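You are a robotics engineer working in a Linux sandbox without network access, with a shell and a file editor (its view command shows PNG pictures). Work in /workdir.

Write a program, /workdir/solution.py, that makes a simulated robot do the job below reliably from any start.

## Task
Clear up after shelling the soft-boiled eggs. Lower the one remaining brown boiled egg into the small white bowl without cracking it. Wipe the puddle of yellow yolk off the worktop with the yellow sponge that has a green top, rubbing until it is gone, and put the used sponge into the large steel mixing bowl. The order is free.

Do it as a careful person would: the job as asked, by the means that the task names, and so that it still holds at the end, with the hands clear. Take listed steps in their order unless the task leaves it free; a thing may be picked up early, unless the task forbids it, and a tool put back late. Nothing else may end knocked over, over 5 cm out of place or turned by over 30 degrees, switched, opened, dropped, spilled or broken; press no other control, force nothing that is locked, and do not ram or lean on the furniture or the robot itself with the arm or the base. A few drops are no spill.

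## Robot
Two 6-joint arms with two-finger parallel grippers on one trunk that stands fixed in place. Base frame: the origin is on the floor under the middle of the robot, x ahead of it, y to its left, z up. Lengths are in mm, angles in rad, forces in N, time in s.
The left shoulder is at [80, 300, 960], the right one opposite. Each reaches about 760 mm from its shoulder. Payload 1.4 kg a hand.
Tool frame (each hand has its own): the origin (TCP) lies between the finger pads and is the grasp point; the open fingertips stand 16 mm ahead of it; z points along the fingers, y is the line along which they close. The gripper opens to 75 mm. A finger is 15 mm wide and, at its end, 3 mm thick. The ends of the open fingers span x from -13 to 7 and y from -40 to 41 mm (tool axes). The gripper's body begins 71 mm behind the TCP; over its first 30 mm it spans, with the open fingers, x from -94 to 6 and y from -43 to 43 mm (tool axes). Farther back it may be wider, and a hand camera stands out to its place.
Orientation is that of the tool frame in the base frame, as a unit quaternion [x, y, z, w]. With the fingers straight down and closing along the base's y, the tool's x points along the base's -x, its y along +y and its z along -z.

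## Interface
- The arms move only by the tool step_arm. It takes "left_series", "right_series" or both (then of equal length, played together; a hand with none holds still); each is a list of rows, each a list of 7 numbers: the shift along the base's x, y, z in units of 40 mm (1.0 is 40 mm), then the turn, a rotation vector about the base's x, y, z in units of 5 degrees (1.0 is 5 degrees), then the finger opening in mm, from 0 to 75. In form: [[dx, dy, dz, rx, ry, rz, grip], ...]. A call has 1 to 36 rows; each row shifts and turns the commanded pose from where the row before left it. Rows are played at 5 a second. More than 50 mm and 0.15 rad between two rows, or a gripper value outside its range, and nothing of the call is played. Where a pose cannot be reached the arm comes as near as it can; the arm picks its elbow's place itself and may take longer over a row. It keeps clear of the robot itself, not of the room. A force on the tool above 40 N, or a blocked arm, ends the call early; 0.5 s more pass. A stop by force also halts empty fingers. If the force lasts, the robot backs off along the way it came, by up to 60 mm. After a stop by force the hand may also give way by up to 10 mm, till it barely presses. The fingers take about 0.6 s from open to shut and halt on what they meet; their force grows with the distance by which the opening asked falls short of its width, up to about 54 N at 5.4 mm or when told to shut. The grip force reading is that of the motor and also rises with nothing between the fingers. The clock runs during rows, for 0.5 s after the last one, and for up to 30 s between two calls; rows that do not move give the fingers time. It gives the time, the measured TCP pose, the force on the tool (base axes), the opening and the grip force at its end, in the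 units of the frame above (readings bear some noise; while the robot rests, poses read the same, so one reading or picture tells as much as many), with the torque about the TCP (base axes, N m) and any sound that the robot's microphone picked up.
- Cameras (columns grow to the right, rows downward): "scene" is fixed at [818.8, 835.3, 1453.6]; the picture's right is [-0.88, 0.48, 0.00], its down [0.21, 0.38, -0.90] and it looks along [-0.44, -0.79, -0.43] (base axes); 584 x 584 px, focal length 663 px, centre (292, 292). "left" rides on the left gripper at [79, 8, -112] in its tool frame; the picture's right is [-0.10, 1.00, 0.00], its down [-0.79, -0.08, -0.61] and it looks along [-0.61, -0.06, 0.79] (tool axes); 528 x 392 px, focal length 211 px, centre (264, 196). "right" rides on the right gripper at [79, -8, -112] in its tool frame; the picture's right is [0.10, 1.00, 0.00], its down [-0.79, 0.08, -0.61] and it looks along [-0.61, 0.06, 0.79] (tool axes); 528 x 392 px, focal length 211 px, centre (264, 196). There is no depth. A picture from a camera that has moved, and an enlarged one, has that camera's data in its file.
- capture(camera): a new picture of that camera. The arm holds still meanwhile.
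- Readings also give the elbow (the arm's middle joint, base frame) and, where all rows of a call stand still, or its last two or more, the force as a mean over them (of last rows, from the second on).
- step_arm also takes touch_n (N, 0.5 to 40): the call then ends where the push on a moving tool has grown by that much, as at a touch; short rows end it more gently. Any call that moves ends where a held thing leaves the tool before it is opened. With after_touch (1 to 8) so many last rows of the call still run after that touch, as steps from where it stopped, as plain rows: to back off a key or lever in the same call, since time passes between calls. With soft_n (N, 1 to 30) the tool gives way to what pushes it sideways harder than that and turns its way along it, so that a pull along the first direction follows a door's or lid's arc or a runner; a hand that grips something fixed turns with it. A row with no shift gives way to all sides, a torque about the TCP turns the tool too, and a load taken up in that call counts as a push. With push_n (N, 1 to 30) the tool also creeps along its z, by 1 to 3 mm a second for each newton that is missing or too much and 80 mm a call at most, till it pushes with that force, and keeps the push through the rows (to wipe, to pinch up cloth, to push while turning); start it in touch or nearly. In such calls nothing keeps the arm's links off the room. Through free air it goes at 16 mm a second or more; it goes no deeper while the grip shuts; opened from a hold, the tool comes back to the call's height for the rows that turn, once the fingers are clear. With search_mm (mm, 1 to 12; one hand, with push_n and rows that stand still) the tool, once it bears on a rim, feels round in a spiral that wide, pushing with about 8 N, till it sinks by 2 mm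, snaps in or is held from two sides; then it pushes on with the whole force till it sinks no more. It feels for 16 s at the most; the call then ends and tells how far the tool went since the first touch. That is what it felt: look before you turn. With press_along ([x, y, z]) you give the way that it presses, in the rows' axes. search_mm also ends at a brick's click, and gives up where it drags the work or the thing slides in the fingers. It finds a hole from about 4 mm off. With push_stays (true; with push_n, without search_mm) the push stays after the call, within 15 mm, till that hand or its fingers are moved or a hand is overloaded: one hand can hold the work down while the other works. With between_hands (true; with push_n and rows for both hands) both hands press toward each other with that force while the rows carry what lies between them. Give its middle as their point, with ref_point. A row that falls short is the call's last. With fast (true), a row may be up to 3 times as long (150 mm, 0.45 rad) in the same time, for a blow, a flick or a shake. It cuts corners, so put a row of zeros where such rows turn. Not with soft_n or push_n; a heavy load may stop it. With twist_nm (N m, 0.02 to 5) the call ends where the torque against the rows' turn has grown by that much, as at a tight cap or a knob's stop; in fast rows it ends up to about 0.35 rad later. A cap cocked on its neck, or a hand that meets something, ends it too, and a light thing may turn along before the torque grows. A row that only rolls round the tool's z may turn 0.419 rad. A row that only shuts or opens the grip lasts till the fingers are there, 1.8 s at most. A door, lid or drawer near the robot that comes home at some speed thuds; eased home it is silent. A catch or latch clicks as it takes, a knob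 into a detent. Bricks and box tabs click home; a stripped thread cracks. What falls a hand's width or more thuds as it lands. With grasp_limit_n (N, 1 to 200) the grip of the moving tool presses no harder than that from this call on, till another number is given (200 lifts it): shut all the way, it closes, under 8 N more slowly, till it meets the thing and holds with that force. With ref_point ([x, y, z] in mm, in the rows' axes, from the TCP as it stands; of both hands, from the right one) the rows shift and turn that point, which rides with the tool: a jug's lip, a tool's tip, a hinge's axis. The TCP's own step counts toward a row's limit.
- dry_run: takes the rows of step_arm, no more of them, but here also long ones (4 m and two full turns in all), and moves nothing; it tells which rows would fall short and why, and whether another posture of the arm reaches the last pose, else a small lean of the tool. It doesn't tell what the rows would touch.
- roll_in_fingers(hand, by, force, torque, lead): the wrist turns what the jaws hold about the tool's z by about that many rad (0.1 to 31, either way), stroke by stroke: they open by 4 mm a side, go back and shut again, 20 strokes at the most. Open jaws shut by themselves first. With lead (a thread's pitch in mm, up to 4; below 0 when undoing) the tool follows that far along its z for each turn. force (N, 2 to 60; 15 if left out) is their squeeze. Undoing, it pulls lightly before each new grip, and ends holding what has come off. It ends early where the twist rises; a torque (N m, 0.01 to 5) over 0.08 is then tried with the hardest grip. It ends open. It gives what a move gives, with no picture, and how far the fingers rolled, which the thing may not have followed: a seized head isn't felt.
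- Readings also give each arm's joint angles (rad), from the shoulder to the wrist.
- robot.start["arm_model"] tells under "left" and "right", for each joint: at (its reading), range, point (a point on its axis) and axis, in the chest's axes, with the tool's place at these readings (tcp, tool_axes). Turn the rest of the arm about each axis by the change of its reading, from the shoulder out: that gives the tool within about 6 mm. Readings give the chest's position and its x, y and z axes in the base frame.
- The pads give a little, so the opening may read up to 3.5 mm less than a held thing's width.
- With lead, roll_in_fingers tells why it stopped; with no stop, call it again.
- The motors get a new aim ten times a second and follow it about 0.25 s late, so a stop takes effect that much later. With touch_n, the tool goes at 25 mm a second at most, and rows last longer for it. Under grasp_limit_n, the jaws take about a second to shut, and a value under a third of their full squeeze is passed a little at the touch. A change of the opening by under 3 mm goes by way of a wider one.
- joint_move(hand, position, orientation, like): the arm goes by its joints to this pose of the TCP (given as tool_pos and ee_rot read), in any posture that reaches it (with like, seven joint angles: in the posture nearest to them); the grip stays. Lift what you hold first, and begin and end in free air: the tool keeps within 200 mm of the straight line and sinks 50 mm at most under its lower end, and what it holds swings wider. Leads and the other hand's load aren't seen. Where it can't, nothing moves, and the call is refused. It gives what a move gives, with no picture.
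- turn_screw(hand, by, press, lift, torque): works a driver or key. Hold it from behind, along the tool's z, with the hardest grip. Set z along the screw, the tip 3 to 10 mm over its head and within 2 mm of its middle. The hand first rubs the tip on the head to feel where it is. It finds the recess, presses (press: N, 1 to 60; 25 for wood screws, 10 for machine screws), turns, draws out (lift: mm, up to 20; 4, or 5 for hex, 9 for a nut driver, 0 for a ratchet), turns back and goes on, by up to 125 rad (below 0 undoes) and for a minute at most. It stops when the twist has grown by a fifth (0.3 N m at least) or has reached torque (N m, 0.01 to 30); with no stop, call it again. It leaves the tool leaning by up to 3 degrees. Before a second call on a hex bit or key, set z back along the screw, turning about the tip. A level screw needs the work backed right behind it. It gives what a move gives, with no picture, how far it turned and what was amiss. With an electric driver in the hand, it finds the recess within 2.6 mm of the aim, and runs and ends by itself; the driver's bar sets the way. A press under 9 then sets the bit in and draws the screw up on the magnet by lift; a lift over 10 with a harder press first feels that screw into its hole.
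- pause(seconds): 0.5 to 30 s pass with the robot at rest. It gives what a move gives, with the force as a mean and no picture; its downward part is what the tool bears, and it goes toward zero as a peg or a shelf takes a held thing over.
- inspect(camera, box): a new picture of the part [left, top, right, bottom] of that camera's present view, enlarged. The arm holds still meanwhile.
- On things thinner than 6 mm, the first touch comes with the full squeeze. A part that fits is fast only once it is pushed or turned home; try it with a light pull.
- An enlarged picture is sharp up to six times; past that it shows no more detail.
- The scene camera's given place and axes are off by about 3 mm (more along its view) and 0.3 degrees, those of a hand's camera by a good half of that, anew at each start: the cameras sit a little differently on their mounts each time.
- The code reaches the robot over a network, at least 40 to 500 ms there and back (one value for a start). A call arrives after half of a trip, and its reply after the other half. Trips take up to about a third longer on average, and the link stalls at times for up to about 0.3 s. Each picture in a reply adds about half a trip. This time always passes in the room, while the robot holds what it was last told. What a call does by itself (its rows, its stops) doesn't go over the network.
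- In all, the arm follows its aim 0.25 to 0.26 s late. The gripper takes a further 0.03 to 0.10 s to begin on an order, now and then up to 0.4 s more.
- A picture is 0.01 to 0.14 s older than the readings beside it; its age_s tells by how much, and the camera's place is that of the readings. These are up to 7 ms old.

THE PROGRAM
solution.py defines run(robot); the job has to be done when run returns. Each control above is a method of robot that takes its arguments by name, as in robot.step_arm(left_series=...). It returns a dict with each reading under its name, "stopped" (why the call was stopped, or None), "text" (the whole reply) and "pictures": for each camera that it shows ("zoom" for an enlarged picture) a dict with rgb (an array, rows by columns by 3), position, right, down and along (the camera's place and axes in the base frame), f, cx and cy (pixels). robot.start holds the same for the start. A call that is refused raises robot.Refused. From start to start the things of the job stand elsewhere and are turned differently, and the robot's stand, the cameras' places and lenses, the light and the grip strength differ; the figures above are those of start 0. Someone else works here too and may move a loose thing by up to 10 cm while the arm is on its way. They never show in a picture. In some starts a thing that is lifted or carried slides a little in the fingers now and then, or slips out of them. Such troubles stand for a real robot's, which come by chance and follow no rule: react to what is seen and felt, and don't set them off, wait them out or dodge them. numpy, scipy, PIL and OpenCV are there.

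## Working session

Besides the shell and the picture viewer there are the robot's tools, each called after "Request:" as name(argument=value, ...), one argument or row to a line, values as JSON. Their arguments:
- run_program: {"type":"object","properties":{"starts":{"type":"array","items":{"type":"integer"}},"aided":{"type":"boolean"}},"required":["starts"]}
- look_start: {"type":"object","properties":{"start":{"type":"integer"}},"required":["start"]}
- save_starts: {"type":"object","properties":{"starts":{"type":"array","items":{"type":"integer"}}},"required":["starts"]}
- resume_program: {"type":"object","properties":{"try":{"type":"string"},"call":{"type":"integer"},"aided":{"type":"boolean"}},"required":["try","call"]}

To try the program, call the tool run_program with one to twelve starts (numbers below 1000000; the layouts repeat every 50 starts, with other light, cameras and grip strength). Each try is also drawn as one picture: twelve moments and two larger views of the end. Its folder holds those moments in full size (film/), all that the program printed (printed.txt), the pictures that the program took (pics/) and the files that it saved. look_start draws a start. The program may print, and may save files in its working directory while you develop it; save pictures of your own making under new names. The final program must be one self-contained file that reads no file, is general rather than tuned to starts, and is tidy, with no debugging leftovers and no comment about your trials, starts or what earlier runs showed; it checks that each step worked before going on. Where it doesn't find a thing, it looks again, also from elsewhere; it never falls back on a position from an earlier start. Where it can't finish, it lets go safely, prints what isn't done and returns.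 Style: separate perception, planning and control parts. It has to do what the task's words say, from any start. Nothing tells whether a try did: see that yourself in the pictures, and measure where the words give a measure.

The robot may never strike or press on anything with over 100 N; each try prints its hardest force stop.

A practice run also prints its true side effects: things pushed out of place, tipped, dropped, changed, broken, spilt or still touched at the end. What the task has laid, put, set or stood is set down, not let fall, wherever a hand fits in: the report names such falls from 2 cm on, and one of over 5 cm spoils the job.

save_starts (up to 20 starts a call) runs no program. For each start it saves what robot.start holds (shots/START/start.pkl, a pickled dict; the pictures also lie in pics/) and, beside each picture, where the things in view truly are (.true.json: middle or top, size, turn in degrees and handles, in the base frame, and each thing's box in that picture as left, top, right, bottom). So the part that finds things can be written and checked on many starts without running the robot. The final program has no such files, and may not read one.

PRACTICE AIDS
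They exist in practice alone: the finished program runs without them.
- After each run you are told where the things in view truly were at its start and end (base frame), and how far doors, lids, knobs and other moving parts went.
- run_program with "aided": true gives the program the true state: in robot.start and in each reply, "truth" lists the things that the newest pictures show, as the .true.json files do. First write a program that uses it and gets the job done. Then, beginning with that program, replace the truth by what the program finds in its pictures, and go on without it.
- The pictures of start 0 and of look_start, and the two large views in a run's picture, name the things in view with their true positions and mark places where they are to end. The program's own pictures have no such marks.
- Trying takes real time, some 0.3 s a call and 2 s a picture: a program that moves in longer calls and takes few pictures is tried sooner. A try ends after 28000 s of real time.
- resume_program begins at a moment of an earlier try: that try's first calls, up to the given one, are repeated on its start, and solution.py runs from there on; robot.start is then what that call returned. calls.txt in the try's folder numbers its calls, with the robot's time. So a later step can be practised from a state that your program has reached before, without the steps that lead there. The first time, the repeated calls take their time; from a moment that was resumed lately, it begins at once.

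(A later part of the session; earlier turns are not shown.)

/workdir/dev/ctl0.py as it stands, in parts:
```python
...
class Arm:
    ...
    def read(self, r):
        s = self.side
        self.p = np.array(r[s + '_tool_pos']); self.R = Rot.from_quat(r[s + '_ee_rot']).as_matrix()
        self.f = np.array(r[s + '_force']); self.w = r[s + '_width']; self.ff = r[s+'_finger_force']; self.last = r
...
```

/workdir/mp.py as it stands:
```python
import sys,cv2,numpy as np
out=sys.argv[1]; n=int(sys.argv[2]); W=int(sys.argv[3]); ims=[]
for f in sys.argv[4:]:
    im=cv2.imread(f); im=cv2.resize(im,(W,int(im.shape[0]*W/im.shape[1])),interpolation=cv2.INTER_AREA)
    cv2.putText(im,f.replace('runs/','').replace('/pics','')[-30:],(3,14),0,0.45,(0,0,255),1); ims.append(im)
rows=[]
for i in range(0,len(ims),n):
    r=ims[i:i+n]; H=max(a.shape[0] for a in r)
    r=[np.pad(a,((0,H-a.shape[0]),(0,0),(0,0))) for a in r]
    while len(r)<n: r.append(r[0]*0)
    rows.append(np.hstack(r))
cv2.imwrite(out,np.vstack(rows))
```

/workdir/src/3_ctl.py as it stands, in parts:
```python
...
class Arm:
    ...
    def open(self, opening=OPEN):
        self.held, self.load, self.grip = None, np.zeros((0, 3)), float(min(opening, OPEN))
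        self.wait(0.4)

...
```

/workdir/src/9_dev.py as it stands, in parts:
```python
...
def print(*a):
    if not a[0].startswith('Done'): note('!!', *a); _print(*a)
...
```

```bash
cd /workdir && cat > drops.py <<'EOF'
import sys,re,glob,numpy as np
num=lambda s:np.array([float(x) for x in re.findall(r'-?\d+\.?\d*',s)])
rows=[]
for d in sorted(sum((glob.glob(f'runs/{r}_*') for r in sys.argv[2:]),[])):
    try: L=open(d+'/log.txt').read().split('\n')
    except: continue
    i=[k for k,l in enumerate(L) if ' l wait<open<set_down' in l]
    if not i or '|' not in L[i[0]]: continue
    i=i[0]; b=[l for l in L[:i] if ' l ' in l][-1]; p=[l for l in L[:i] if l.startswith('set down')]
    if not p: continue
    p=p[-1].split(); e=num(b.split('|')[1]); h=num([l for l in L[:i] if l.startswith('egg held')][-1])
    w=[l for l in L[:i] if 'see white bowl hand [' in l][-1]; w=num(w); bowl=w[:2]-w[3:5]
    rows.append((e[2],f"{d[5:].replace('start','')} z{e[2]:.0f} r{np.linalg.norm(e[:2]-bowl):.0f} bx{bowl[0]:.0f} ez{w[2]-900:.0f} ex{w[3]:.0f} t{p[3][:-3]} a{p[5][:-3]} gap{float(p[10]):.0f} held{h[0]:.0f},{h[2]:.0f} dn{num([l for l in L[:i] if l.startswith('down at')][-1])[2]:.0f}"+(' CRASH' if 'crash' in L[i] else '')))
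rows.sort(reverse=True); print(len(rows),np.unique([r[0] for r in rows],return_counts=True))
print('\n'.join(r[1] for r in rows if r[0]>=float(sys.argv[1]) or int(r[1].split('bx')[1][:3])>650))
EOF
python3 drops.py 931 '01[5-9]' '02?' '03?'; python3 mp.py m.png 3 500 $(ls runs/039_start406/pics/*left.png | sed -n '8,10p')
```

```text
72 (array([928., 929., 930., 933., 938.]), array([48, 17,  5,  1,  1]))
039_406 z938 r8 bx686 ez-7 ex2 t52 a0 gap4 held-4,6 dn5 CRASH
039_402 z933 r8 bx685 ez11 ex-5 t54 a0 gap4 held-4,4 dn-0
034_56 z930 r13 bx686 ez-7 ex3 t52 a-4 gap4 held1,6 dn1
035_169 z928 r11 bx665 ez17 ex-2 t42 a12 gap9 held-6,6 dn-6
035_166 z928 r8 bx660 ez6 ex2 t42 a12 gap7 held-7,9 dn-3
034_52 z928 r9 bx685 ez11 ex-3 t48 a12 gap7 held-0,10 dn-3
017_19 z928 r12 bx665 ez17 ex-2 t42 a12 gap8 held-7,8 dn-5
```

View /workdir/m.png

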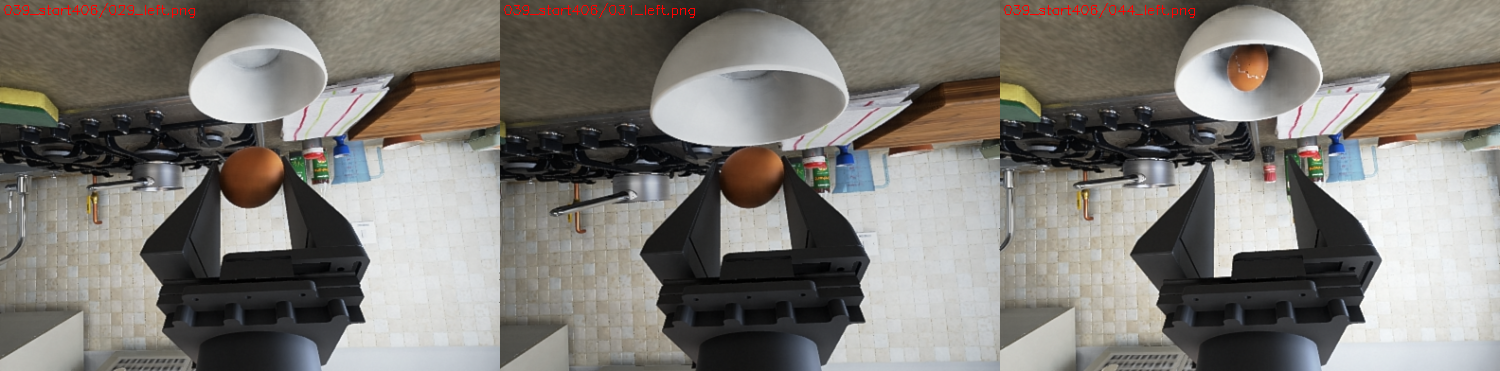

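```bash
cd /workdir; wc -l src/*; cat src/0_head.py; cat src/2_plan.py
```

```text
  109 src/0_head.py
  391 src/1_perc.py
  462 src/2_plan.py
  779 src/3_ctl.py
   56 src/9_dev.py
 1797 total
"""Clear up after shelling the eggs.

The left hand lowers the egg into the white bowl. The right hand wipes up the yolk
with the sponge and sets the sponge down in the steel bowl.

Lengths are in mm and in the base frame. A pose is a pair of the TCP's place and a
matrix whose columns are the tool's axes.
"""
import itertools
import math
from dataclasses import dataclass

import cv2
import numpy as np
from scipy.ndimage import map_coordinates, median_filter, minimum_filter1d
from scipy.optimize import least_squares
from scipy.spatial.transform import Rotation

# ======================================================================================
# The things of the job, and geometry
# ======================================================================================

WORKTOP = 900.0
WORK_AREA = np.array([[270.0, -640.0], [860.0, 640.0]])
EGG_HALF = np.array([28.5, 21.7, 21.7])
SPONGE_HALF = np.array([48.0, 33.0, 16.0])
SCOURER = 9.5  # thickness of the sponge's green layer


@dataclass(frozen=True)
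class BowlShape:
    """A bowl: its wall as (radius, height) from the middle to the rim, and its lip's width."""
    name: str
    wall: tuple
    lip: float
    least_score: float  # that a picture has to give it

    @property
    def radius(self):
        return self.wall[-1][0]

    @property
    def height(self):
        return self.wall[-1][1]


WHITE_BOWL = BowlShape("white bowl", ((0, 6), (28, 6), (46, 16), (61, 32), (71, 51), (75, 67)), 4.0, 0.32)
STEEL_BOWL = BowlShape("steel bowl", ((0, 1), (45, 1), (68, 19), (87, 43), (99, 72), (103, 97), (110, 99)), 7.0, 0.24)


@dataclass
class Thing:
    """Where a thing lies: its middle, and its axes (length, width, height) as columns."""
    centre: np.ndarray
    axes: np.ndarray

    @property
    def yaw(self):
        return math.degrees(math.atan2(self.axes[1, 0], self.axes[0, 0]))

    def apart(self, other):
        """How differently two things lie; a degree counts as a mm."""
        return flat_distance(self.centre, other.centre) + abs(wrap(self.yaw - other.yaw, 180))


X, Y, UP = np.eye(3)


def unit(v):
    return v / np.maximum(np.linalg.norm(v, axis=-1, keepdims=True), 1e-9)


def rotation(vector):
    return Rotation.from_rotvec(vector).as_matrix()


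def rotation_vector(matrix):
    return Rotation.from_matrix(matrix).as_rotvec()


def about(axis, radians):
    return rotation(np.multiply.outer(radians, axis))


def yawed(degrees):
    return about(UP, np.radians(degrees))


def circle(count):
    """Evenly spaced points on the level unit circle."""
    return yawed(np.arange(count) * 360 / count)[:, :, 0]


def wrap(angle, period):
    return (angle + period / 2) % period - period / 2


def flat_distance(a, b):
    return np.linalg.norm((np.asarray(a) - b)[..., :2], axis=-1)


def grid(*values):
    return np.array(list(itertools.product(*values)), float)


def in_work_area(point):
    return np.all((point[..., :2] > WORK_AREA[0]) & (point[..., :2] < WORK_AREA[1]), axis=-1)


# ======================================================================================
# Planning
# ======================================================================================

OPEN = 75.0
NUDGE_OPENING = 32.0
EGG_IN_TOOL = np.array([-1.0, 0.0, 6.5])  # near the fingertips, so that the egg meets the bowl before they do
LINE_OF_SIGHT = np.linspace(EGG_IN_TOOL, (79, 0, -112), 9)  # from the grip to the hand's camera
SPONGE_GRIP_HEIGHT = 14.0  # of the TCP over the sponge's middle: the fingertips stay off the worktop
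TURN_STEP = 15.0
TURNS = np.arange(-6, 7) * TURN_STEP  # by which the sponge may be turned on the worktop, in degrees


def tool_axes(heading, tilt, roll=0.0):
    """Fingers leaning from straight down toward a heading, then rolled; all in degrees."""
    return yawed(heading) @ about(Y, -np.radians(tilt)) @ np.diag([-1.0, 1.0, -1.0]) @ yawed(roll)


def angle_between(a, b):
    return np.degrees(np.linalg.norm(rotation_vector(a @ np.swapaxes(b, -1, -2)), axis=-1))


class ArmModel:
    """An arm's kinematics, with the joint offsets by which the hand differs from its readings.

    Joints: base, shoulder, elbow, wrist pitch, wrist yaw, roll.
    """
    SHOULDER, UPPER, FORE, LINK, ELBOW_BEND = 20.0, 264.0, 252.3, 74.0, 0.240
    WRIST = np.array([-44.0, 0.0, -166.5])
    LONGEST, EASY = 513.0, 490.0  # from the shoulder to the wrist's pitch joint
    LOW = np.array([-1.5, -1.2, 0.0, -1.5, -1.45, -2.0])
    HIGH = np.array([1.5, 2.0, 2.9, 1.5, 1.45, 2.0])
    STRIDE = np.array([0.09, 0.06, 0.09, 0.12, 0.12, 0.14])  # in one row; more makes the arm sway

    def __init__(self, base):
        self.base = base
        self.offsets = np.zeros(4)
        self.sightings = []

    def bearing(self, point):
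        return math.degrees(math.atan2(point[1] - self.base[1], point[0] - self.base[0]))

    def offset_axes(self, place, axes):
        """The axes of the base, of the three pitch joints, of the yaw and of the roll."""
        pitch = unit(np.cross(UP, place + axes @ self.WRIST - self.base))
        roll = axes[..., 2] + 0 * pitch
        return np.stack([UP + 0 * pitch, pitch, unit(np.cross(pitch, roll)), roll], axis=-1)

    def true_axes(self, place, read):
        return rotation(self.offset_axes(place, read) @ self.offsets) @ read

    def read_axes(self, place, true):
        read = true
        for _ in range(3):
            read = rotation(-self.offset_axes(place, read) @ self.offsets) @ true
        return read

    def calibrate(self, place, read, normals, weights):
        """Find the offsets that make the room's edges, as seen so far, run along the base's axes."""
        axes = self.offset_axes(place, read)
        if len(normals) < 30:
            return
        if not self.sightings:
            turns = np.radians(grid(*[np.arange(-10, 10.1, 1.25)] * 3))
            votes = np.exp(-(np.abs(rotation(turns) @ normals.T).min(axis=1) / 0.018) ** 2) @ weights
            self.offsets = np.linalg.pinv(axes) @ turns[votes.argmax()]
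        self.sightings.append((axes, normals, weights))

        def residuals(offsets):
            skews = [np.abs(n @ rotation(a @ offsets).T).min(axis=1) * w / 0.012 for a, n, w in self.sightings]
            skews = np.concatenate(skews)
            return np.concatenate([skews / np.sqrt(1 + skews ** 2), offsets / 0.04])

        self.offsets = least_squares(residuals, self.offsets, x_scale=0.01, max_nfev=30).x

    def inverse(self, place, read):
        """Joint angles, and the stretch that the pose asks of the arm."""
        wrist = place + read @ self.WRIST - self.base
        base = np.arctan2(wrist[..., 1], wrist[..., 0])
        local = about(UP, -base) @ read
        pitch = np.arctan2(local[..., 0, 2], local[..., 2, 2]) % (2 * math.pi)
        yaw = np.arcsin(np.clip(local[..., 1, 2], -1, 1))
        roll = np.arctan2(local[..., 1, 0], local[..., 1, 1])
        out = np.linalg.norm(wrist[..., :2], axis=-1) - self.SHOULDER - self.LINK * np.sin(pitch)
        up = wrist[..., 2] - self.LINK * np.cos(pitch)
        stretch = np.hypot(out, up)
        elbow = np.arccos((np.clip(stretch, 50, self.LONGEST) ** 2 - self.UPPER ** 2 - self.FORE ** 2)
                          / (2 * self.UPPER * self.FORE))
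        shoulder = np.arctan2(out, up) - np.arctan2(self.FORE * np.sin(elbow), self.UPPER + self.FORE * np.cos(elbow))
        elbow = elbow + self.ELBOW_BEND
        return np.stack([base, shoulder, elbow, pitch - shoulder - elbow, yaw, roll], axis=-1), stretch

    def forward(self, joints):
        base, shoulder, elbow, bend, yaw, roll = np.moveaxis(joints, -1, 0)
        pitch = shoulder + elbow + bend
        links = ((self.UPPER, shoulder), (self.FORE, shoulder + elbow - self.ELBOW_BEND), (self.LINK, pitch))
        out = self.SHOULDER + sum(length * np.sin(angle) for length, angle in links)
        up = sum(length * np.cos(angle) for length, angle in links)
        read = about(UP, base) @ about(Y, pitch) @ about(X, -yaw) @ about(UP, roll)
        return self.base + np.stack([out * np.cos(base), out * np.sin(base), up], axis=-1) - read @ self.WRIST, read

    def nearest(self, place, true):
        """The pose itself or, where the arm cannot take it, one near it that it can."""
        joints, _ = self.inverse(place, self.read_axes(place, true))
        place, read = self.forward(np.clip(joints, self.LOW, self.HIGH))
        return place, self.true_axes(place, read)

    def strain(self, place, true):
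        """0 for an easy pose, about 5 at the end of the reach or of a joint's range, steeply more beyond."""
        joints, stretch = self.inverse(place, self.read_axes(place, true))
        room = np.minimum(joints - self.LOW, self.HIGH - joints).min(axis=-1)
        tight = np.maximum((stretch - self.EASY) / (self.LONGEST - self.EASY), 1 - room / 0.15).clip(0)
        return 5 * tight ** 2 + 100 * (tight - 1).clip(0)


def hand_points(opening):
    """Points on the hand, in the tool frame: those of the fingers' ends, and all the others."""
    def fingers(heights):
        points = []
        for z in heights:
            back = np.interp(z, (-57, -40, -20, 0, 16), (-94, -48, -27, -15, -8))
            thick = np.interp(z, (-57, 0, 16), (26, 5, 3))
            sides = np.outer((-1, 1), (opening / 2, opening / 2 + thick)).ravel()
            points.append(grid(np.linspace(back, 6, 2 + int(-back / 25)), sides, [z]))
        return np.vstack(points)

    plate = grid((-94, -60, -25, 6), np.linspace(-43, 43, 5), (-72, -89))
    ring = circle(8) * 29
    housing = np.vstack([ring + (-44, 0, z) for z in (-103, -118, -140, -165, -190)])
    stalk = grid(np.linspace(-15, 75, 10), (-7, 7), (-4, 4))
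    stalk[:, 2] += -123.5 + 0.09 * stalk[:, 0]
    camera = grid((-11, 11), (-19, 0, 19), (-11, 11)) @ about(Y, -0.65).T + (86, 0, -120)
    return fingers((16, 4, -8)), np.vstack([fingers((-20, -32, -44, -57, -69)), plate, housing, stalk, camera])


def placed(points, place, axes):
    """Points of the tool frame in the base frame, for one pose or many."""
    return points @ np.swapaxes(axes, -1, -2) + place[..., None, :]


def gap_to_wall(points, shape, foot):
    """Distance from a bowl's wall."""
    spot = np.stack([flat_distance(points, foot), points[..., 2] - foot[2]], axis=-1)
    wall, gap = np.array(shape.wall, float), np.inf
    for a, b in zip(wall, wall[1:]):
        along = ((spot - a) @ (b - a) / ((b - a) @ (b - a))).clip(0, 1)
        gap = np.minimum(gap, np.linalg.norm(spot - a - along[..., None] * (b - a), axis=-1))
    return gap


def gap_to_bowl(points, shape, foot):
    """Distance from the drum that encloses a bowl, below 0 inside it: nothing is to get under the rim."""
    beside, above = flat_distance(points, foot) - shape.radius, points[..., 2] - foot[2] - shape.height
    return np.hypot(beside.clip(0), above.clip(0)) + np.maximum(beside, above).clip(None, 0)


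def height_over_bowl(points, shape, foot):
    return points[..., 2] - foot[2] - np.interp(flat_distance(points, foot), *np.array(shape.wall).T)


class Worktop:
    """What is known of the things on the worktop."""

    def __init__(self):
        self.bowls = {}
        self.egg = None
        self.sponge = None
        self.yolk = None

    def gap(self, points, skip=None):
        """The least distance of these points from all things but `skip`."""
        gaps = [np.full(points.shape[:-1], 500.0)]
        gaps += [gap_to_bowl(points, shape, foot) for shape, foot in self.bowls.items() if shape is not skip]
        if self.egg is not None and self.egg is not skip:
            gaps.append(np.linalg.norm(points - self.egg.centre, axis=-1) - EGG_HALF[0])
        if self.sponge is not None and self.sponge is not skip:
            gaps.append((np.abs((points - self.sponge.centre) @ self.sponge.axes) - SPONGE_HALF).max(axis=-1))
        return np.min(gaps, axis=0).min(axis=-1)

    def overhang(self, place):
        """How far a place may lie in front of the worktop, which surely reaches as near as the yolk."""
        return 0 * place[..., 0] if self.yolk is None else (self.yolk[0] - 45 - place[..., 0]).clip(0)


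def crowding(gap, wanted):
    """0 with the wanted gap, 5 with half of it, 20 at a touch."""
    return 20 * (1 - gap / wanted).clip(0) ** 2


def pose_cost(model, worktop, place, axes, opening, target):
    """How awkward poses are in which the fingers work on `target`."""
    place = place + 0 * axes[..., 0]
    cost = model.strain(place, axes)
    likely = cost < cost.min() + 40
    tips, rest = (placed(points, place[likely], axes[likely]) for points in hand_points(opening))
    cost[likely] += (crowding(np.minimum(worktop.gap(tips, target), worktop.gap(rest, target)), 32)
                     + crowding(rest[..., 2].min(axis=-1) - WORKTOP, 24))
    cost[~likely] += 100
    return cost


def straight(start, end, step=35.0, turn=6.0):
    """Evenly spaced poses after `start`, up to `end`."""
    count = math.ceil(max(1, np.linalg.norm(end[0] - start[0]) / step, angle_between(start[1], end[1]) / turn))
    share = np.arange(1, count + 1)[:, None] / count
    return start[0] + share * (end[0] - start[0]), rotation(share * rotation_vector(end[1] @ start[1].T)) @ start[1]


def plan_route(model, worktop, start, end, body, laden):
    """Poses that lead from `start` to `end` and keep the points of `body` off the things."""
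    def detours(pose):
        inward = unit((model.base - pose[0]) * (1, 1, 0))
        return [model.nearest(pose[0] + UP * up + inward * back, pose[1])
                for up, back in ((0, 0), (45, 0), (95, 0), (150, 40), (0, 50), (70, 70), (140, 130))]

    def cost(a, b):
        length = np.linalg.norm(b[0] - a[0])
        places, axes = model.nearest(*straight(a, b, step=15))
        points = placed(body, places, axes)
        tight = (crowding(worktop.gap(points), 35) + crowding(points[..., 2].min(axis=-1) - WORKTOP, 25)
                 + laden * worktop.overhang(places) / 50)
        return tight.mean() * (length + 2 * angle_between(a[1], b[1])) / 15 + length / 40

    firsts = [(cost(start, pose), pose) for pose in detours(start)]
    lasts = [(cost(pose, end), pose) for pose in detours(end)]
    (_, first), (_, last) = min(itertools.product(firsts, lasts),
                                key=lambda pair: pair[0][0] + cost(pair[0][1], pair[1][1]) + pair[1][0])
    return [first, last, end]


def backed_off(pose, distance):
    """A pose from which the open fingers can slide down round what lies at `pose`."""
    place, axes = pose
    return place + unit(0.6 * UP - axes[..., 2]) * distance, axes


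def grip_cost(model, worktop, place, axes, target):
    """How awkward grips are, counting fingers that come down out of line and a camera that cannot see them."""
    above, _ = model.nearest(*backed_off((place, axes), 48))
    askew = ((above - model.nearest(place, axes)[0]) * axes[..., 1]).sum(axis=-1)
    hidden = crowding(worktop.gap(placed(LINE_OF_SIGHT, place, axes), target), 24)
    return pose_cost(model, worktop, place, axes, OPEN, target) + (askew / 3) ** 2 + hidden


def plan_look(model, target, height, before):
    """A pose this high over the worktop, and short of the target, with the fingers pointing at it."""
    heading = model.bearing(target)
    place = np.array([*target[:2], WORKTOP + height]) - yawed(heading)[:, 0] * before
    tilts = np.arange(14.0, 60.0, 2.0)
    axes = tool_axes(heading, tilts)
    cost = model.strain(place, axes) + np.abs(tilts - 0.85 * math.degrees(math.atan2(before, height))) / 10
    return model.nearest(place, axes[cost.argmin()])


def plan_bowl_look(model, worktop, shape, camera, body):
    """A pose from which the hand's camera (a view in the tool frame) sees the most of a bowl's rim."""
    top = worktop.bowls[shape] + UP * shape.height
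    heading = model.bearing(top)
    before, above, tilt = grid(np.arange(0, 121, 15), np.arange(60, 131, 14), np.arange(14, 57, 3)).T
    place, axes = top + np.outer(above, UP) - np.outer(before, yawed(heading)[:, 0]), tool_axes(heading, tilt)
    rim = top + circle(24) * (shape.radius + np.resize((-8, 15), 24))[:, None]
    hidden = 1 - camera.sees((rim - place[:, None]) @ axes).mean(axis=-1)
    steepness = unit(place + axes @ camera.origin - top)[:, 2]
    cost = (model.strain(place, axes) + crowding(worktop.gap(placed(body, place, axes)), 40) + 20 * hidden ** 2
            + 60 * (0.6 - steepness).clip(0) ** 2 + above / 40 + worktop.overhang(place) / 30)
    best = cost.argmin()
    note('bowl look', before[best], above[best], tilt[best], 'hidden', float(hidden[best]), 'steep', steepness[best], cost[best])  #DEV
    return model.nearest(place[best], axes[best])


def plan_egg_grasp(model, worktop, present):
    """A grip as nearly across the egg as the reach allows: narrow fingers fit best into the bowl."""
    egg = worktop.egg
    swing, tilt = grid(np.arange(-80, 81, 4), np.arange(14, 55, 3)).T
    axes = tool_axes(model.bearing(egg.centre) + swing, tilt)
    place = egg.centre - axes @ EGG_IN_TOOL
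    lengthwise = axes[..., 1] @ egg.axes[:, 0]
    cost = (grip_cost(model, worktop, place, axes, egg) + 8 * lengthwise ** 2 + (swing / 45) ** 2
            + ((tilt - 26) / 15) ** 2 + angle_between(axes, present) / 60)
    best = cost.argmin()
    note('egg grasp', swing[best], tilt[best], cost[best])  #DEV
    return (place[best], axes[best]), cost[best]


def plan_sponge_grasp(model, worktop, sponge, deeper=0.0):
    """A grip across the sponge's width in which it can also be rubbed flat over the yolk."""
    end, tilt, behind = grid((0, 180), np.arange(20, 53, 2), (3, 10, 17, 24)).T
    ahead = yawed(sponge.yaw + end)[..., 0]
    axes = tool_axes(sponge.yaw + end, tilt)
    place = sponge.centre + UP * (SPONGE_GRIP_HEIGHT - deeper) - ahead * behind[:, None]
    heading = model.bearing(worktop.yolk)
    wiping = worktop.yolk + UP * 25 + np.outer(25 - behind, yawed(heading)[:, 0])
    wiping = model.strain(wiping, tool_axes(heading, tilt))
    awkward = grip_cost(model, worktop, place, axes, worktop.sponge)
    cost = awkward + np.minimum(wiping, 5 + wiping / 10) + ((tilt - 28) / 20) ** 2 + (behind / 14) ** 2
    best = cost.argmin()
    return (place[best], axes[best]), cost[best] - (cost - awkward).min()


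def better_places(model, worktop):
    """Shifts of the sponge, each with the cost of gripping it there after each of the TURNS."""
    sponge = worktop.sponge
    spare = max(sponge.centre[0] - worktop.yolk[0], 0.0)  # the worktop surely reaches as near as the yolk
    for pull, aside in grid(np.linspace(0, spare, 1 + round(spare / 30)), (-40, 0, 40)):
        shift = np.array([-pull, aside, 0.0])
        centre = sponge.centre + shift
        tight = (crowding(worktop.gap(centre[None], sponge) - 54, 20)
                 + crowding(flat_distance(centre, worktop.yolk) - 65, 35))
        yaws = sponge.yaw + TURNS
        grasp = np.array([plan_sponge_grasp(model, worktop, Thing(centre, yawed(yaw)))[1] for yaw in yaws])
        skew = wrap(yaws - model.bearing(centre), 180)
        out_of_reach = 25 + flat_distance(centre, model.base) / 10
        yield shift, (np.minimum(2 * grasp, out_of_reach) + (skew / 25) ** 2 * (grasp < 12)
                      + tight + np.linalg.norm(shift) / 40 + np.abs(TURNS) / 60)


def plan_nudge(model, worktop):
    """How the fingertips, pressed on the sponge's top, can slide and turn it to where it can be gripped.

    Gives the opening, the tool's axes at the start, the shift and the turn in degrees.
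    """
    sponge = worktop.sponge
    swings = TURNS[1:-1]
    styles = [(tilt, 0) for tilt in (25, 35, 44, 52)] + list(itertools.product((55, 63, 70), (-80, 80)))
    tilt, roll = np.repeat(np.array(styles, float), len(swings), axis=0).T
    swing = np.tile(swings, len(styles))
    axes = tool_axes(model.bearing(sponge.centre) + swing, tilt, roll)

    def press_cost(centre):
        cost = (swing / 60) ** 2 + (tilt / 60) ** 2
        for opening, group in ((NUDGE_OPENING, roll == 0), (0.0, roll != 0)):
            place, _ = pressing_pose(centre, axes[group])
            cost[group] += pose_cost(model, worktop, place, axes[group], opening, sponge)
        return cost

    first, options = press_cost(sponge.centre), []
    for shift, outcomes in better_places(model, worktop):
        last = press_cost(sponge.centre + shift)
        for index, (turn, outcome) in itertools.product(range(len(axes)), zip(TURNS, outcomes)):
            if swing[index] + turn in swings and not (turn and roll[index]) and (shift[0] or turn):
                options.append((outcome + first[index] + last[index + round(turn / TURN_STEP)], index, shift, turn))
    cost, index, shift, turn = min(options, key=lambda option: option[0])
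    note('nudge', cost, (tilt[index], roll[index]), swing[index], shift, turn)  #DEV
    return (0.0 if roll[index] else NUDGE_OPENING), axes[index], shift, turn


def pressing_pose(centre, axes):
    """The pose in which the fingertips touch the middle of the sponge's top."""
    return centre + UP * (SPONGE_HALF[2] + 4) - axes @ np.array([-1.0, 0.0, 14.0]), axes


def plan_pinch(model, worktop):
    """A grip on as much of a corner or end of the sponge as the open fingers get round, and its cost."""
    sponge = worktop.sponge
    ring = circle(180)
    rim = ring / np.abs(ring / SPONGE_HALF).max(axis=1, keepdims=True) @ yawed(sponge.yaw).T
    swing, tilt = grid(np.arange(-60, 61, 4), np.arange(24, 55, 3)).T
    heading = model.bearing(sponge.centre) + swing
    places, bites = [], []
    for frame in yawed(heading):
        points = rim @ frame
        depth, side, _ = points[points[:, 0].argsort()].T
        left, right = np.maximum.accumulate(side), np.minimum.accumulate(side)
        last = np.flatnonzero((left - right < OPEN - 2) & (depth < 0))[-1]
        middle = (left[last] + right[last]) / 2
        places.append(sponge.centre + frame @ (depth[last] - 10, middle, SPONGE_GRIP_HEIGHT - 6))
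        bites.append(depth[last] - depth[0])
    place, axes = np.array(places), tool_axes(heading, tilt)
    cost = grip_cost(model, worktop, place, axes, sponge) + ((45 - np.array(bites)).clip(0) / 8) ** 2
    best = cost.argmin()
    note('pinch', swing[best], tilt[best], bites[best], cost[best])  #DEV
    return (place[best], axes[best]), cost[best]


def plan_pull(worktop, pose):
    """A way back from the hob and upward that is clear for as far as the hand may spring."""
    aside, rise = grid(np.arange(-30, 31, 10), (30, 40, 50, 60)).T
    ways = yawed(aside) @ about(Y, np.radians(rise)) @ -X
    places = pose[0] + ways[:, None] * np.arange(25, 201, 25)[:, None]
    gaps = worktop.gap(placed(np.vstack(hand_points(40)), places, pose[1]), worktop.sponge)
    return ways[(crowding(gaps, 50).sum(axis=1) + (aside / 20) ** 2 + rise / 15).argmin()]


def plan_lay_down(model, worktop, grip):
    """The pose in which to let go of the sponge, pinched in the pose `grip`, at a better place."""
    centre, options = worktop.sponge.centre, []
    for shift, outcomes in better_places(model, worktop):
        place, axes = centre + shift + yawed(TURNS) @ (grip[0] - centre), yawed(TURNS) @ grip[1]
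        cost = outcomes + pose_cost(model, worktop, place, axes, OPEN, worktop.sponge) + crowding(-shift[:1], 50)
        options += zip(cost, place, axes)
    return min(options, key=lambda option: option[0])[1:]


def plan_topple(model, worktop):
    """The poses between which the shut fingers push over the sponge that stands on its side, and their cost."""
    sponge = worktop.sponge
    way, swing, tilt = grid((-1, 1), np.arange(-60, 61, 15), np.arange(15, 61, 5)).T  # -1 leaves it green side up
    push = np.outer(way, unit(sponge.axes[:, 2] * (1, 1, 0)))
    axes = tool_axes(model.bearing(sponge.centre) + swing, tilt)
    place = sponge.centre + UP * 13 - axes[..., 2] * 16
    start, end, landing = place - push * 52, place + push * 35, sponge.centre + push * 50
    cost = (pose_cost(model, worktop, start, axes, 0.0, None) + pose_cost(model, worktop, end, axes, 0.0, sponge)
            + crowding(worktop.gap(landing[:, None], sponge) - 25, 30) + worktop.overhang(landing) / 2 + 8 * way)
    best = cost.argmin()
    note('topple', way[best], swing[best], tilt[best], cost[best])  #DEV
    return (start[best], axes[best]), (end[best], axes[best]), cost[best]


def plan_strokes(worktop, spots, along, count):
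    """Where to land the sponge, one stroke after another, so that it covers the most yolk that is left.

    The sponge takes up what lies under it but pushes aside what its edge meets, so it
    is lifted between strokes, and each stroke is short and runs along its length.
    """
    axes = np.column_stack([along, np.cross(UP, along)])
    cells, amounts = np.unique(np.round(spots @ axes / 4) * 4, axis=0, return_counts=True)
    amounts = np.sqrt(amounts)
    places = grid(*(np.arange(low - 12, high + 13, 4) for low, high in zip(cells.min(axis=0), cells.max(axis=0))))
    offsets = (places[:, None] - cells) / (40, 22)
    cover = np.exp(-(offsets ** 6 + 0.15 * offsets ** 2).sum(axis=-1))
    room = worktop.gap((places @ axes.T + UP * WORKTOP)[:, None] + np.outer((-110, -50, 0, 40), along))
    appeal, chosen = (room / 45).clip(0.01, 1) ** 8, []
    for _ in range(count):
        best = (cover @ amounts * appeal).argmax()
        amounts *= 1 - 0.7 * cover[best]
        appeal[np.abs(places - places[best])[:, 1] < 6] *= 0.85
        chosen.append(axes @ places[best])
    return chosen


def plan_set_down(model, worktop, shape, load, opening, fragility):
    """How to bring `load` (points in the tool frame) lowest into a bowl with the hand clear of the rim.

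    `fragility` weighs each mm that the load would sink when let go. Gives the pose over the bowl,
    the pose in it, and how awkward that is.
    """
    foot = worktop.bowls[shape]
    heading = model.bearing(foot)
    outward = yawed(heading)[:, 0]
    tips, rest = hand_points(opening)
    swing, tilt, ahead = grid((-24, 0, 24), np.arange(0, 61, 2), np.arange(-24, 25, 4)).T
    axes = tool_axes(heading + swing, tilt)
    place = foot + np.outer(ahead, outward) - axes @ load.mean(axis=0)
    place[:, 2] -= np.minimum(*(height_over_bowl(placed(points, place, axes), shape, foot).min(axis=-1) - margin
                                for points, margin in ((load, 0), (tips, 7))))
    heights = placed(load, place, axes)[..., 2]
    over = place + np.outer(foot[2] + shape.height + 28 - heights.min(axis=-1), UP - 0.1 * outward)
    middle = heights.mean(axis=-1)
    cost = (model.strain(place, axes) + 0.2 * model.strain(over - 15 * outward, axes)
            + ((middle - middle.min()) * fragility) ** 2 + (swing / 20) ** 2 + (ahead * fragility / 3) ** 2)
    likely = np.argsort(cost)[:400]
    gap = np.inf
    for share in (0.0, 0.15, 0.3, 0.5, 0.75):
        points = placed(rest, *model.nearest(place[likely] + share * (over - place)[likely], axes[likely]))
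        gap = np.minimum(gap, gap_to_wall(points, shape, foot).min(axis=-1))
        gap = np.minimum(gap, np.minimum(worktop.gap(points, shape), points[..., 2].min(axis=-1) - WORKTOP))
    choice = (cost[likely] + 1.5 * crowding(gap, 17)).argmin()
    best = likely[choice]
    note('set down', swing[best], tilt[best], 'ahead', ahead[best], 'middle', middle[best], middle.min(), 'gap', gap[choice], 'cost', cost[best])  #DEV
    return model.nearest(over[best], axes[best]), (place[best], axes[best]), cost[best]
```

```bash
cd /workdir; sed -n 1,420p src/3_ctl.py
```

```text
# ======================================================================================
# Control
# ======================================================================================

EGG_SQUEEZE, EGG_HOLD, SPONGE_SQUEEZE, PINCH, FULL_SQUEEZE = 7.0, 14.0, 9.0, 50.0, 200.0  # N
MOST_LAG, MOST_LAG_PULLING = 55.0, 135.0  # of the hand behind its aim; the latter is about 35 N
RUB_DEPTH = 18.0  # how far the aim lies under the rubbing hand; about 5 N
BOWL_SHIFT = 42.0  # how far the white bowl may be slid, once, to get at the egg
SPLASH = 100.0  # how far round the puddle, and round each stroke of the sponge, yolk is looked for
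LOOKOUTS = ((540, 220), (600, 420), (680, 120), (430, 60), (430, 380))  # for the left hand; mirrored for the right
ATTEMPTS, RUBBING_ROUNDS = 8, 12


class Setback(Exception):
    """A step did not work out; the part of the job that it belongs to is begun again."""


class Overload(Setback):
    """The hand met more force than it may exert."""


class Impasse(Exception):
    """Trying again would not help."""


def succeeds(step):
    try:
        step()
    except Setback as setback:
        print(f"Setback: {setback}")
        return False
    return True


class Arm:
    """Moves one arm and takes its pictures. All poses are corrected by the arm's calibration."""

    def __init__(self, robot, side):
        self.robot, self.side = robot, side
        joints = np.array(robot.start["arm_model"][side]["point"]) + robot.start["chest position"]
        self.model = ArmModel(np.array([*joints[0, :2], joints[1, 2]]))
        self.grip = OPEN
        self.squeeze = FULL_SQUEEZE
        self.most_lag = MOST_LAG
        self.held = None  # the thing in the fingers, in the tool frame
        self.load = np.zeros((0, 3))  # its surface
        self.taken_at = None  # the pose in which it was gripped
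        self.level = WORKTOP  # the worktop's height by this arm's readings
        self._take_readings(robot.start)
        self.aim = (self.place, self.read_axes)
        self.camera = self._view(robot.start["pictures"][side])  # in the tool frame
        self.camera.turn(self.pose[1].T, self.place)
        self.camera.origin -= self.place

    @property
    def pose(self):
        return self.place, self.model.true_axes(self.place, self.read_axes)

    @property
    def aimed_pose(self):
        return self.aim[0], self.model.true_axes(*self.aim)

    @property
    def lag(self):
        """How far the aim lies beyond the hand."""
        return self.aim[0] - self.place

    @property
    def body(self):
        """Points on the hand and its load, in the tool frame."""
        return np.vstack([*hand_points(max(self.grip, self.width)), self.load])[::3]

    def _take_readings(self, reply):
        self.place = np.array(reply[f"{self.side}_tool_pos"], float)
        self.read_axes = Rotation.from_quat(reply[f"{self.side}_ee_rot"]).as_matrix()
        self.width = reply[f"{self.side}_width"]
        self.joints = list(reply[f"{self.side}_joint angles"])

    def _call(self, control, **arguments):
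        try:
            return control(**arguments)
        except self.robot.Refused as refusal:
            self.aim = (self.place, self.read_axes)
            raise Setback(f"a call was refused ({refusal})") from refusal

    def _play(self, rows):
        for first in range(0, len(rows), 36):
            series = {f"{self.side}_series": rows[first:first + 36]}
            reply = self._call(self.robot.step_arm, grasp_limit_n=self.squeeze, **series)
            self._take_readings(reply)
            trace(self, reply, len(rows))  #DEV
            strained = np.linalg.norm(self.lag) > self.most_lag
            if reply["stopped"] or strained:
                self.aim = (self.place, self.read_axes)
                reason = reply["stopped"] or "a force holds the hand back"
                raise (Overload if "force" in reason else Setback)(reason)
        if self.held is not None and self.width < 15:
            raise Setback("the fingers have lost what they held")

    def follow(self, poses, speed=150.0):
        """Aim along straight lines through these poses, at up to this speed in mm/s, and stop softly."""
        steps = []
        for pose in poses:
            if np.linalg.norm(pose[0] - self.aim[0]) < 0.3 and angle_between(pose[1], self.aimed_pose[1]) < 0.3:
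                continue
            places, axes = self.model.nearest(*straight(self.aimed_pose, pose, speed / 5, min(6.0, speed / 10)))
            for aim in zip(places, self.model.read_axes(places, axes)):
                shift, turn = aim[0] - self.aim[0], np.degrees(rotation_vector(aim[1] @ self.aim[1].T))
                strides = np.abs(self.model.inverse(*aim)[0] - self.model.inverse(*self.aim)[0]) / self.model.STRIDE
                parts = math.ceil(max(np.linalg.norm(shift) / 45, np.linalg.norm(turn) / 8, *strides, 1))
                steps += [np.concatenate([shift / 40, turn / 5]) / parts] * parts
                self.aim = aim
        if steps and speed > 35:
            steps[-1:] = [steps[-1] * share for share in (0.55, 0.3, 0.15)]
        self._play([[*map(float, step), self.grip] for step in steps])

    def reach(self, pose, speed=50.0):
        """Bring the hand itself, not just its aim, to a nearby pose."""
        self.follow([(pose[0] + self.lag.clip(-16, 16), pose[1])], speed)

    def settle(self, pose, sideways=1.5, otherwise=4.0):
        """Correct what the soft joints leave over, most finely along the line of closing."""
        for _ in range(3):
            miss = pose[0] - self.place
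            across = (miss @ pose[1][:, 1]) * pose[1][:, 1]
            if np.linalg.norm(miss - across) > otherwise:
                self.shift(across + 0.7 * (miss - across).clip(-12, 12), speed=30)
            elif np.linalg.norm(across) > sideways:
                self.shift(across, speed=30)
            else:
                return

    def shift(self, by, speed=80.0):
        self.follow([(self.aim[0] + by, self.aimed_pose[1])], speed)

    def touch_down(self, expected):
        """Sink slowly till the hand stays farther behind its aim than the joints' friction explains."""
        down = -UP - 0.25 * yawed(self.model.bearing(self.place))[:, 0]  # under a push the hand strays outward
        for _ in range(8):
            height = self.place[2]
            push = 20.0 if height > expected + 4 else 14.0
            self.shift(down * np.clip(push + self.lag[2], 2, 12), speed=15)
            if height - self.place[2] < 1.0 and self.lag[2] < 2 - push:
                return

    def held_back(self, way):
        """Whether the hand has followed a move along this way less than it does when free."""
        return self.lag @ unit(way * (1, 1, 0)) > 10

    def pull(self, way):
        """Pull harder and harder till the load follows, but not beyond the robot's limit of force."""
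        start = self.pose
        self.most_lag = MOST_LAG_PULLING
        try:
            self.shift(way * 80, speed=50)
            while self.held_back(way):
                self.shift(way * 12, speed=30)
        except Overload as overload:
            succeeds(lambda: self.follow([start], speed=50))
            raise Impasse("the load is stuck fast") from overload
        finally:
            self.most_lag = MOST_LAG

    def renew_aim(self):
        """Give the aim outright; after a stop or many steps, it is not known exactly where the robot has it."""
        self.aim = self.model.forward(np.clip(self.model.inverse(*self.aim)[0], self.model.LOW, self.model.HIGH))
        position, orientation = self.aim[0].tolist(), Rotation.from_matrix(self.aim[1]).as_quat().tolist()
        self._take_readings(self._call(self.robot.joint_move, hand=self.side, position=position,
                                       orientation=orientation, like=self.joints))
        note('renewed aim', self.lag)  #DEV

    def travel(self, worktop, pose, speed=150.0):
        end = (pose[0] + UP * 3, pose[1])
        self.follow(plan_route(self.model, worktop, self.aimed_pose, end, self.body, self.held is not None), speed)

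    def wait(self, seconds):
        self._play([[0.0] * 6 + [self.grip]] * math.ceil(seconds * 5))

    def open(self, opening=OPEN):
        self.held, self.load, self.grip = None, np.zeros((0, 3)), float(min(opening, OPEN))
        self.wait(0.4)

    def close(self, squeeze):
        """Shut the fingers with a limited force, and wait till they have come to rest."""
        self.shift(-0.55 * self.lag)  # or the hand would creep toward its aim meanwhile
        self.grip, self.squeeze = 0.0, squeeze
        for _ in range(6):
            before = self.width
            try:
                self.wait(0.4)
            except Setback:
                continue
            if abs(before - self.width) < 1:
                return

    def hold(self, thing, surface, grip):
        """Note a thing on the worktop as gripped in this pose: the fingers have drawn it to their middle."""
        self.level = WORKTOP + 0.7 * np.clip(thing.centre[2] + surface[:, 2].min() - WORKTOP, -20, 20)
        place, axes = self.taken_at = grip
        self.held = Thing((thing.centre - place) @ axes * (1, 0, 1), axes.T @ thing.axes)
        self.load = surface @ self.held.axes.T + self.held.centre

    def carried(self):
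        """The held thing in the base frame."""
        place, axes = self.pose
        return Thing(place + axes @ self.held.centre, axes @ self.held.axes)

    def _view(self, picture, whole=True):
        view = View(picture)
        for points in (np.vstack(hand_points(self.width)), self.load):
            view.clear &= ~grown(view.silhouette(placed(points, self.place, self.read_axes)), 6)
        if whole and (view.origin[2] > WORKTOP + 110 or not self.model.sightings):
            self.model.calibrate(self.place, self.read_axes, *straight_edges(view))
        view.turn(self.pose[1] @ self.read_axes.T, self.place)
        return view

    def look(self, box=None):
        """A picture by the hand's camera, or the part of it in `box`, enlarged."""
        if box is None:
            picture = self._call(self.robot.capture, camera=self.side)["pictures"][self.side]
        else:
            picture = self._call(self.robot.inspect, camera=self.side, box=box)["pictures"]["zoom"]
        view = self._view(picture, whole=box is None); keep(self, view); return view  #DEV
        return self._view(picture, whole=box is None)


class Job:
    """What both parts of the job need: finding things, coming near them and setting them down in a bowl."""

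    name = bowl = colour = None  # the thing, the bowl that it belongs in, and its colour mask
    fragility = 0.0

    def __init__(self, robot, arm, worktop):
        self.robot, self.arm, self.worktop = robot, arm, worktop
        self.done = False

    def pick_up(self):
        raise NotImplementedError

    def release_opening(self):
        raise NotImplementedError

    def use(self):
        """Do what is to be done with the thing before it goes into the bowl."""

    def scene(self):
        return View(self.robot.capture(camera="scene")["pictures"]["scene"])

    def search_bowl(self, view):
        """The bowl, anywhere in front of this arm."""
        return find_bowl(view, self.bowl, near=self.arm.model.base + X * 480, within=300)

    def note_bowl(self, view):
        foot, known = self.search_bowl(view), self.worktop.bowls.get(self.bowl)
        if foot is not None and (known is None or flat_distance(foot, known) > 30):
            self.worktop.bowls[self.bowl] = foot
            compare(self.bowl.name, 'scene', foot)  #DEV

    def look_round(self, first=None):
        """Pictures of the worktop by the hand's camera, from one place after another."""
        model = self.arm.model
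        side = math.copysign(1, model.base[1])
        spots = [np.array([x, side * y, WORKTOP]) for x, y in LOOKOUTS]
        for spot in spots if first is None else [first] + spots:
            self.arm.travel(self.worktop, plan_look(model, spot, height=190, before=110))
            yield self.arm.look()

    def locate(self, name, finder):
        """Find a thing with the scene camera, or else with the hand's."""
        view = self.scene()
        self.note_bowl(view)
        found = finder(view)
        views = self.look_round()
        while found is None:
            view = next(views, None)
            if view is None:
                raise Setback(f"the {name} is nowhere to be seen")
            found = finder(view)
        compare(name, 'locate', found)  #DEV
        return found

    def park(self):
        base = self.arm.model.base
        heading = math.copysign(15, base[1])
        place = np.array([*base[:2], WORKTOP + 160]) + yawed(heading)[:, 0] * 225
        self.arm.travel(self.worktop, (place, tool_axes(heading, 15)), speed=190)

    def get_ready(self):
        """Draw back from the worktop's edge, beside which the hand may hang, and rise over it."""
        self.arm.shift(-X * np.clip(self.arm.place[0] - 275, 0, 70), speed=150)
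        self.park()

    def hover(self, finder, plan, gaps, sideways):
        """Come nearer in stages, looking anew at each, till the open fingers are in line just over the thing."""
        arm, name, stage = self.arm, self.name, 0
        goal = plan()
        for _ in range(len(gaps) + 9):
            pose = backed_off(goal, gaps[stage])
            if stage == 0:
                arm.travel(self.worktop, arm.model.nearest(*pose))
                self.note_bowl(self.scene())
            else:
                arm.reach(pose, speed=70)
            seen = finder(arm.look(), arm.level)
            if seen is None:
                raise Setback(f"the {name} is no longer in view")
            compare(name, f'stage {stage}', seen)  #DEV
            moved = flat_distance(seen.centre, getattr(self.worktop, name).centre)
            setattr(self.worktop, name, seen)
            before, goal = goal, plan()
            turned = angle_between(before[1], goal[1])
            if moved > (40 if stage == 0 else 14) or turned > (30 if stage == 0 else 14):
                stage = 0
            elif stage < len(gaps) - 1:
                stage += 1
            elif abs((goal[0] - arm.place) @ goal[1][:, 1]) < sideways:
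                return goal
            else:
                sideways += 0.5
        raise Setback(f"the {name} does not keep still")

    def sight_bowl(self):
        """Find the bowl from close by. Gives the picture, and how far the bowl was from its last known place."""
        arm, shape, bowls = self.arm, self.bowl, self.worktop.bowls
        for _ in range(4):
            arm.travel(self.worktop, plan_bowl_look(arm.model, self.worktop, shape, arm.camera, arm.body), speed=120)
            view = arm.look()
            foot = find_bowl(view, shape, bowls[shape], 140, arm.level, slack=15)
            compare(shape.name, 'hand', foot)  #DEV
            if foot is None:
                bowls[shape] = self.locate(shape.name, self.search_bowl)
                continue
            moved, bowls[shape] = flat_distance(foot, bowls[shape]), foot
            if moved < 40:
                return view, moved
        raise Setback(f"the {shape.name} could not be made out")

    def go_over_bowl(self, opening):
        """Bring the held thing over the bowl. Gives that pose and the one in which to let go."""
        arm, shape, bowls = self.arm, self.bowl, self.worktop.bowls
        for again in range(4):
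            _, moved = self.sight_bowl()
            over, inside, cost = plan_set_down(arm.model, self.worktop, shape, arm.load, opening, self.fragility)
            if cost > 120:
                raise Setback(f"the {shape.name} is out of reach")
            arm.follow([over], speed=90)
            foot = find_bowl(arm.look(), shape, bowls[shape], 110, arm.level, slack=15)
            compare(shape.name, 'over', foot)  #DEV
            if foot is not None and flat_distance(foot, bowls[shape]) < 18:
                return over, (inside[0] + 0.3 * (foot - bowls[shape]), inside[1])
            if again and moved < 8 and foot is None:  # too little of the rim shows from here
                return over, inside
        raise Setback(f"the {shape.name} does not keep still")

    def set_down(self, over, pose, opening):
        """Lower the held thing till it rests, let go, and draw the hand back."""
        arm, (place, axes) = self.arm, pose
        way_out = unit(over[0] - place)
        arm.reach((place + way_out * 45, axes), speed=60)
        arm.reach((place + way_out * 13, axes), speed=40)
        arm.settle((place + way_out * 13, axes), sideways=2.0, otherwise=6.0)
        arm.reach(pose, speed=18)
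        arm.touch_down(place[2])
        note('down at', arm.place - place)  #DEV
        if np.linalg.norm(arm.place - place) > 25:
            raise Setback("the load did not come to rest where it should")
        arm.shift(-0.3 * arm.lag)
        setattr(self.worktop, self.name, arm.carried())
        arm.open(opening)
        arm.follow([(place + way_out * 40, axes), (over[0] + UP * 8, over[1])], speed=60)

    def put_into_bowl(self):
        opening = self.release_opening()
        self.set_down(*self.go_over_bowl(opening), opening)

    def put_back(self):
        """Set the held thing down where it was taken from."""
        over = self.arm.model.nearest(*backed_off(self.arm.taken_at, 70))
        self.arm.travel(self.worktop, over, speed=100)
        self.set_down(over, self.arm.taken_at, self.release_opening())

    def lies_in_bowl(self):
        """Whether the thing's colour is to be seen in the bowl."""
        view, _ = self.sight_bowl()
        share = share_in_bowl(view, self.colour(view), self.bowl, self.worktop.bowls[self.bowl])
        note('share in', self.bowl.name, share)  #DEV
        return share > 0.015

    def recover(self):
        """After a setback: keep what is still held, else open; and rise clear."""
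        arm = self.arm
        if arm.held is not None:
            arm.close(arm.squeeze)
        if arm.held is None or arm.width < 15:
            arm.open()
        arm.follow([(np.array([*arm.place[:2], max(arm.place[2], WORKTOP + 135)]), arm.pose[1])], speed=80)
        arm.renew_aim()

    def attempt(self):
        if self.bowl not in self.worktop.bowls:  # no way is safe while its place is unknown
            self.worktop.bowls[self.bowl] = self.locate(self.bowl.name, self.search_bowl)
        if self.arm.held is None:
            if self.arm.taken_at is not None and self.lies_in_bowl():
                return
            self.pick_up()
        self.use()
        self.put_into_bowl()
        if not self.lies_in_bowl():
            raise Setback(f"the {self.name} is not to be seen in the {self.bowl.name}")

    def carry_out(self):
        try:
            for _ in range(ATTEMPTS):
                self.done = succeeds(self.attempt)
                if self.done:
                    break
                succeeds(self.recover)
        except Impasse as impasse:
            print(f"Giving up: {impasse}")
            succeeds(self.recover)
```

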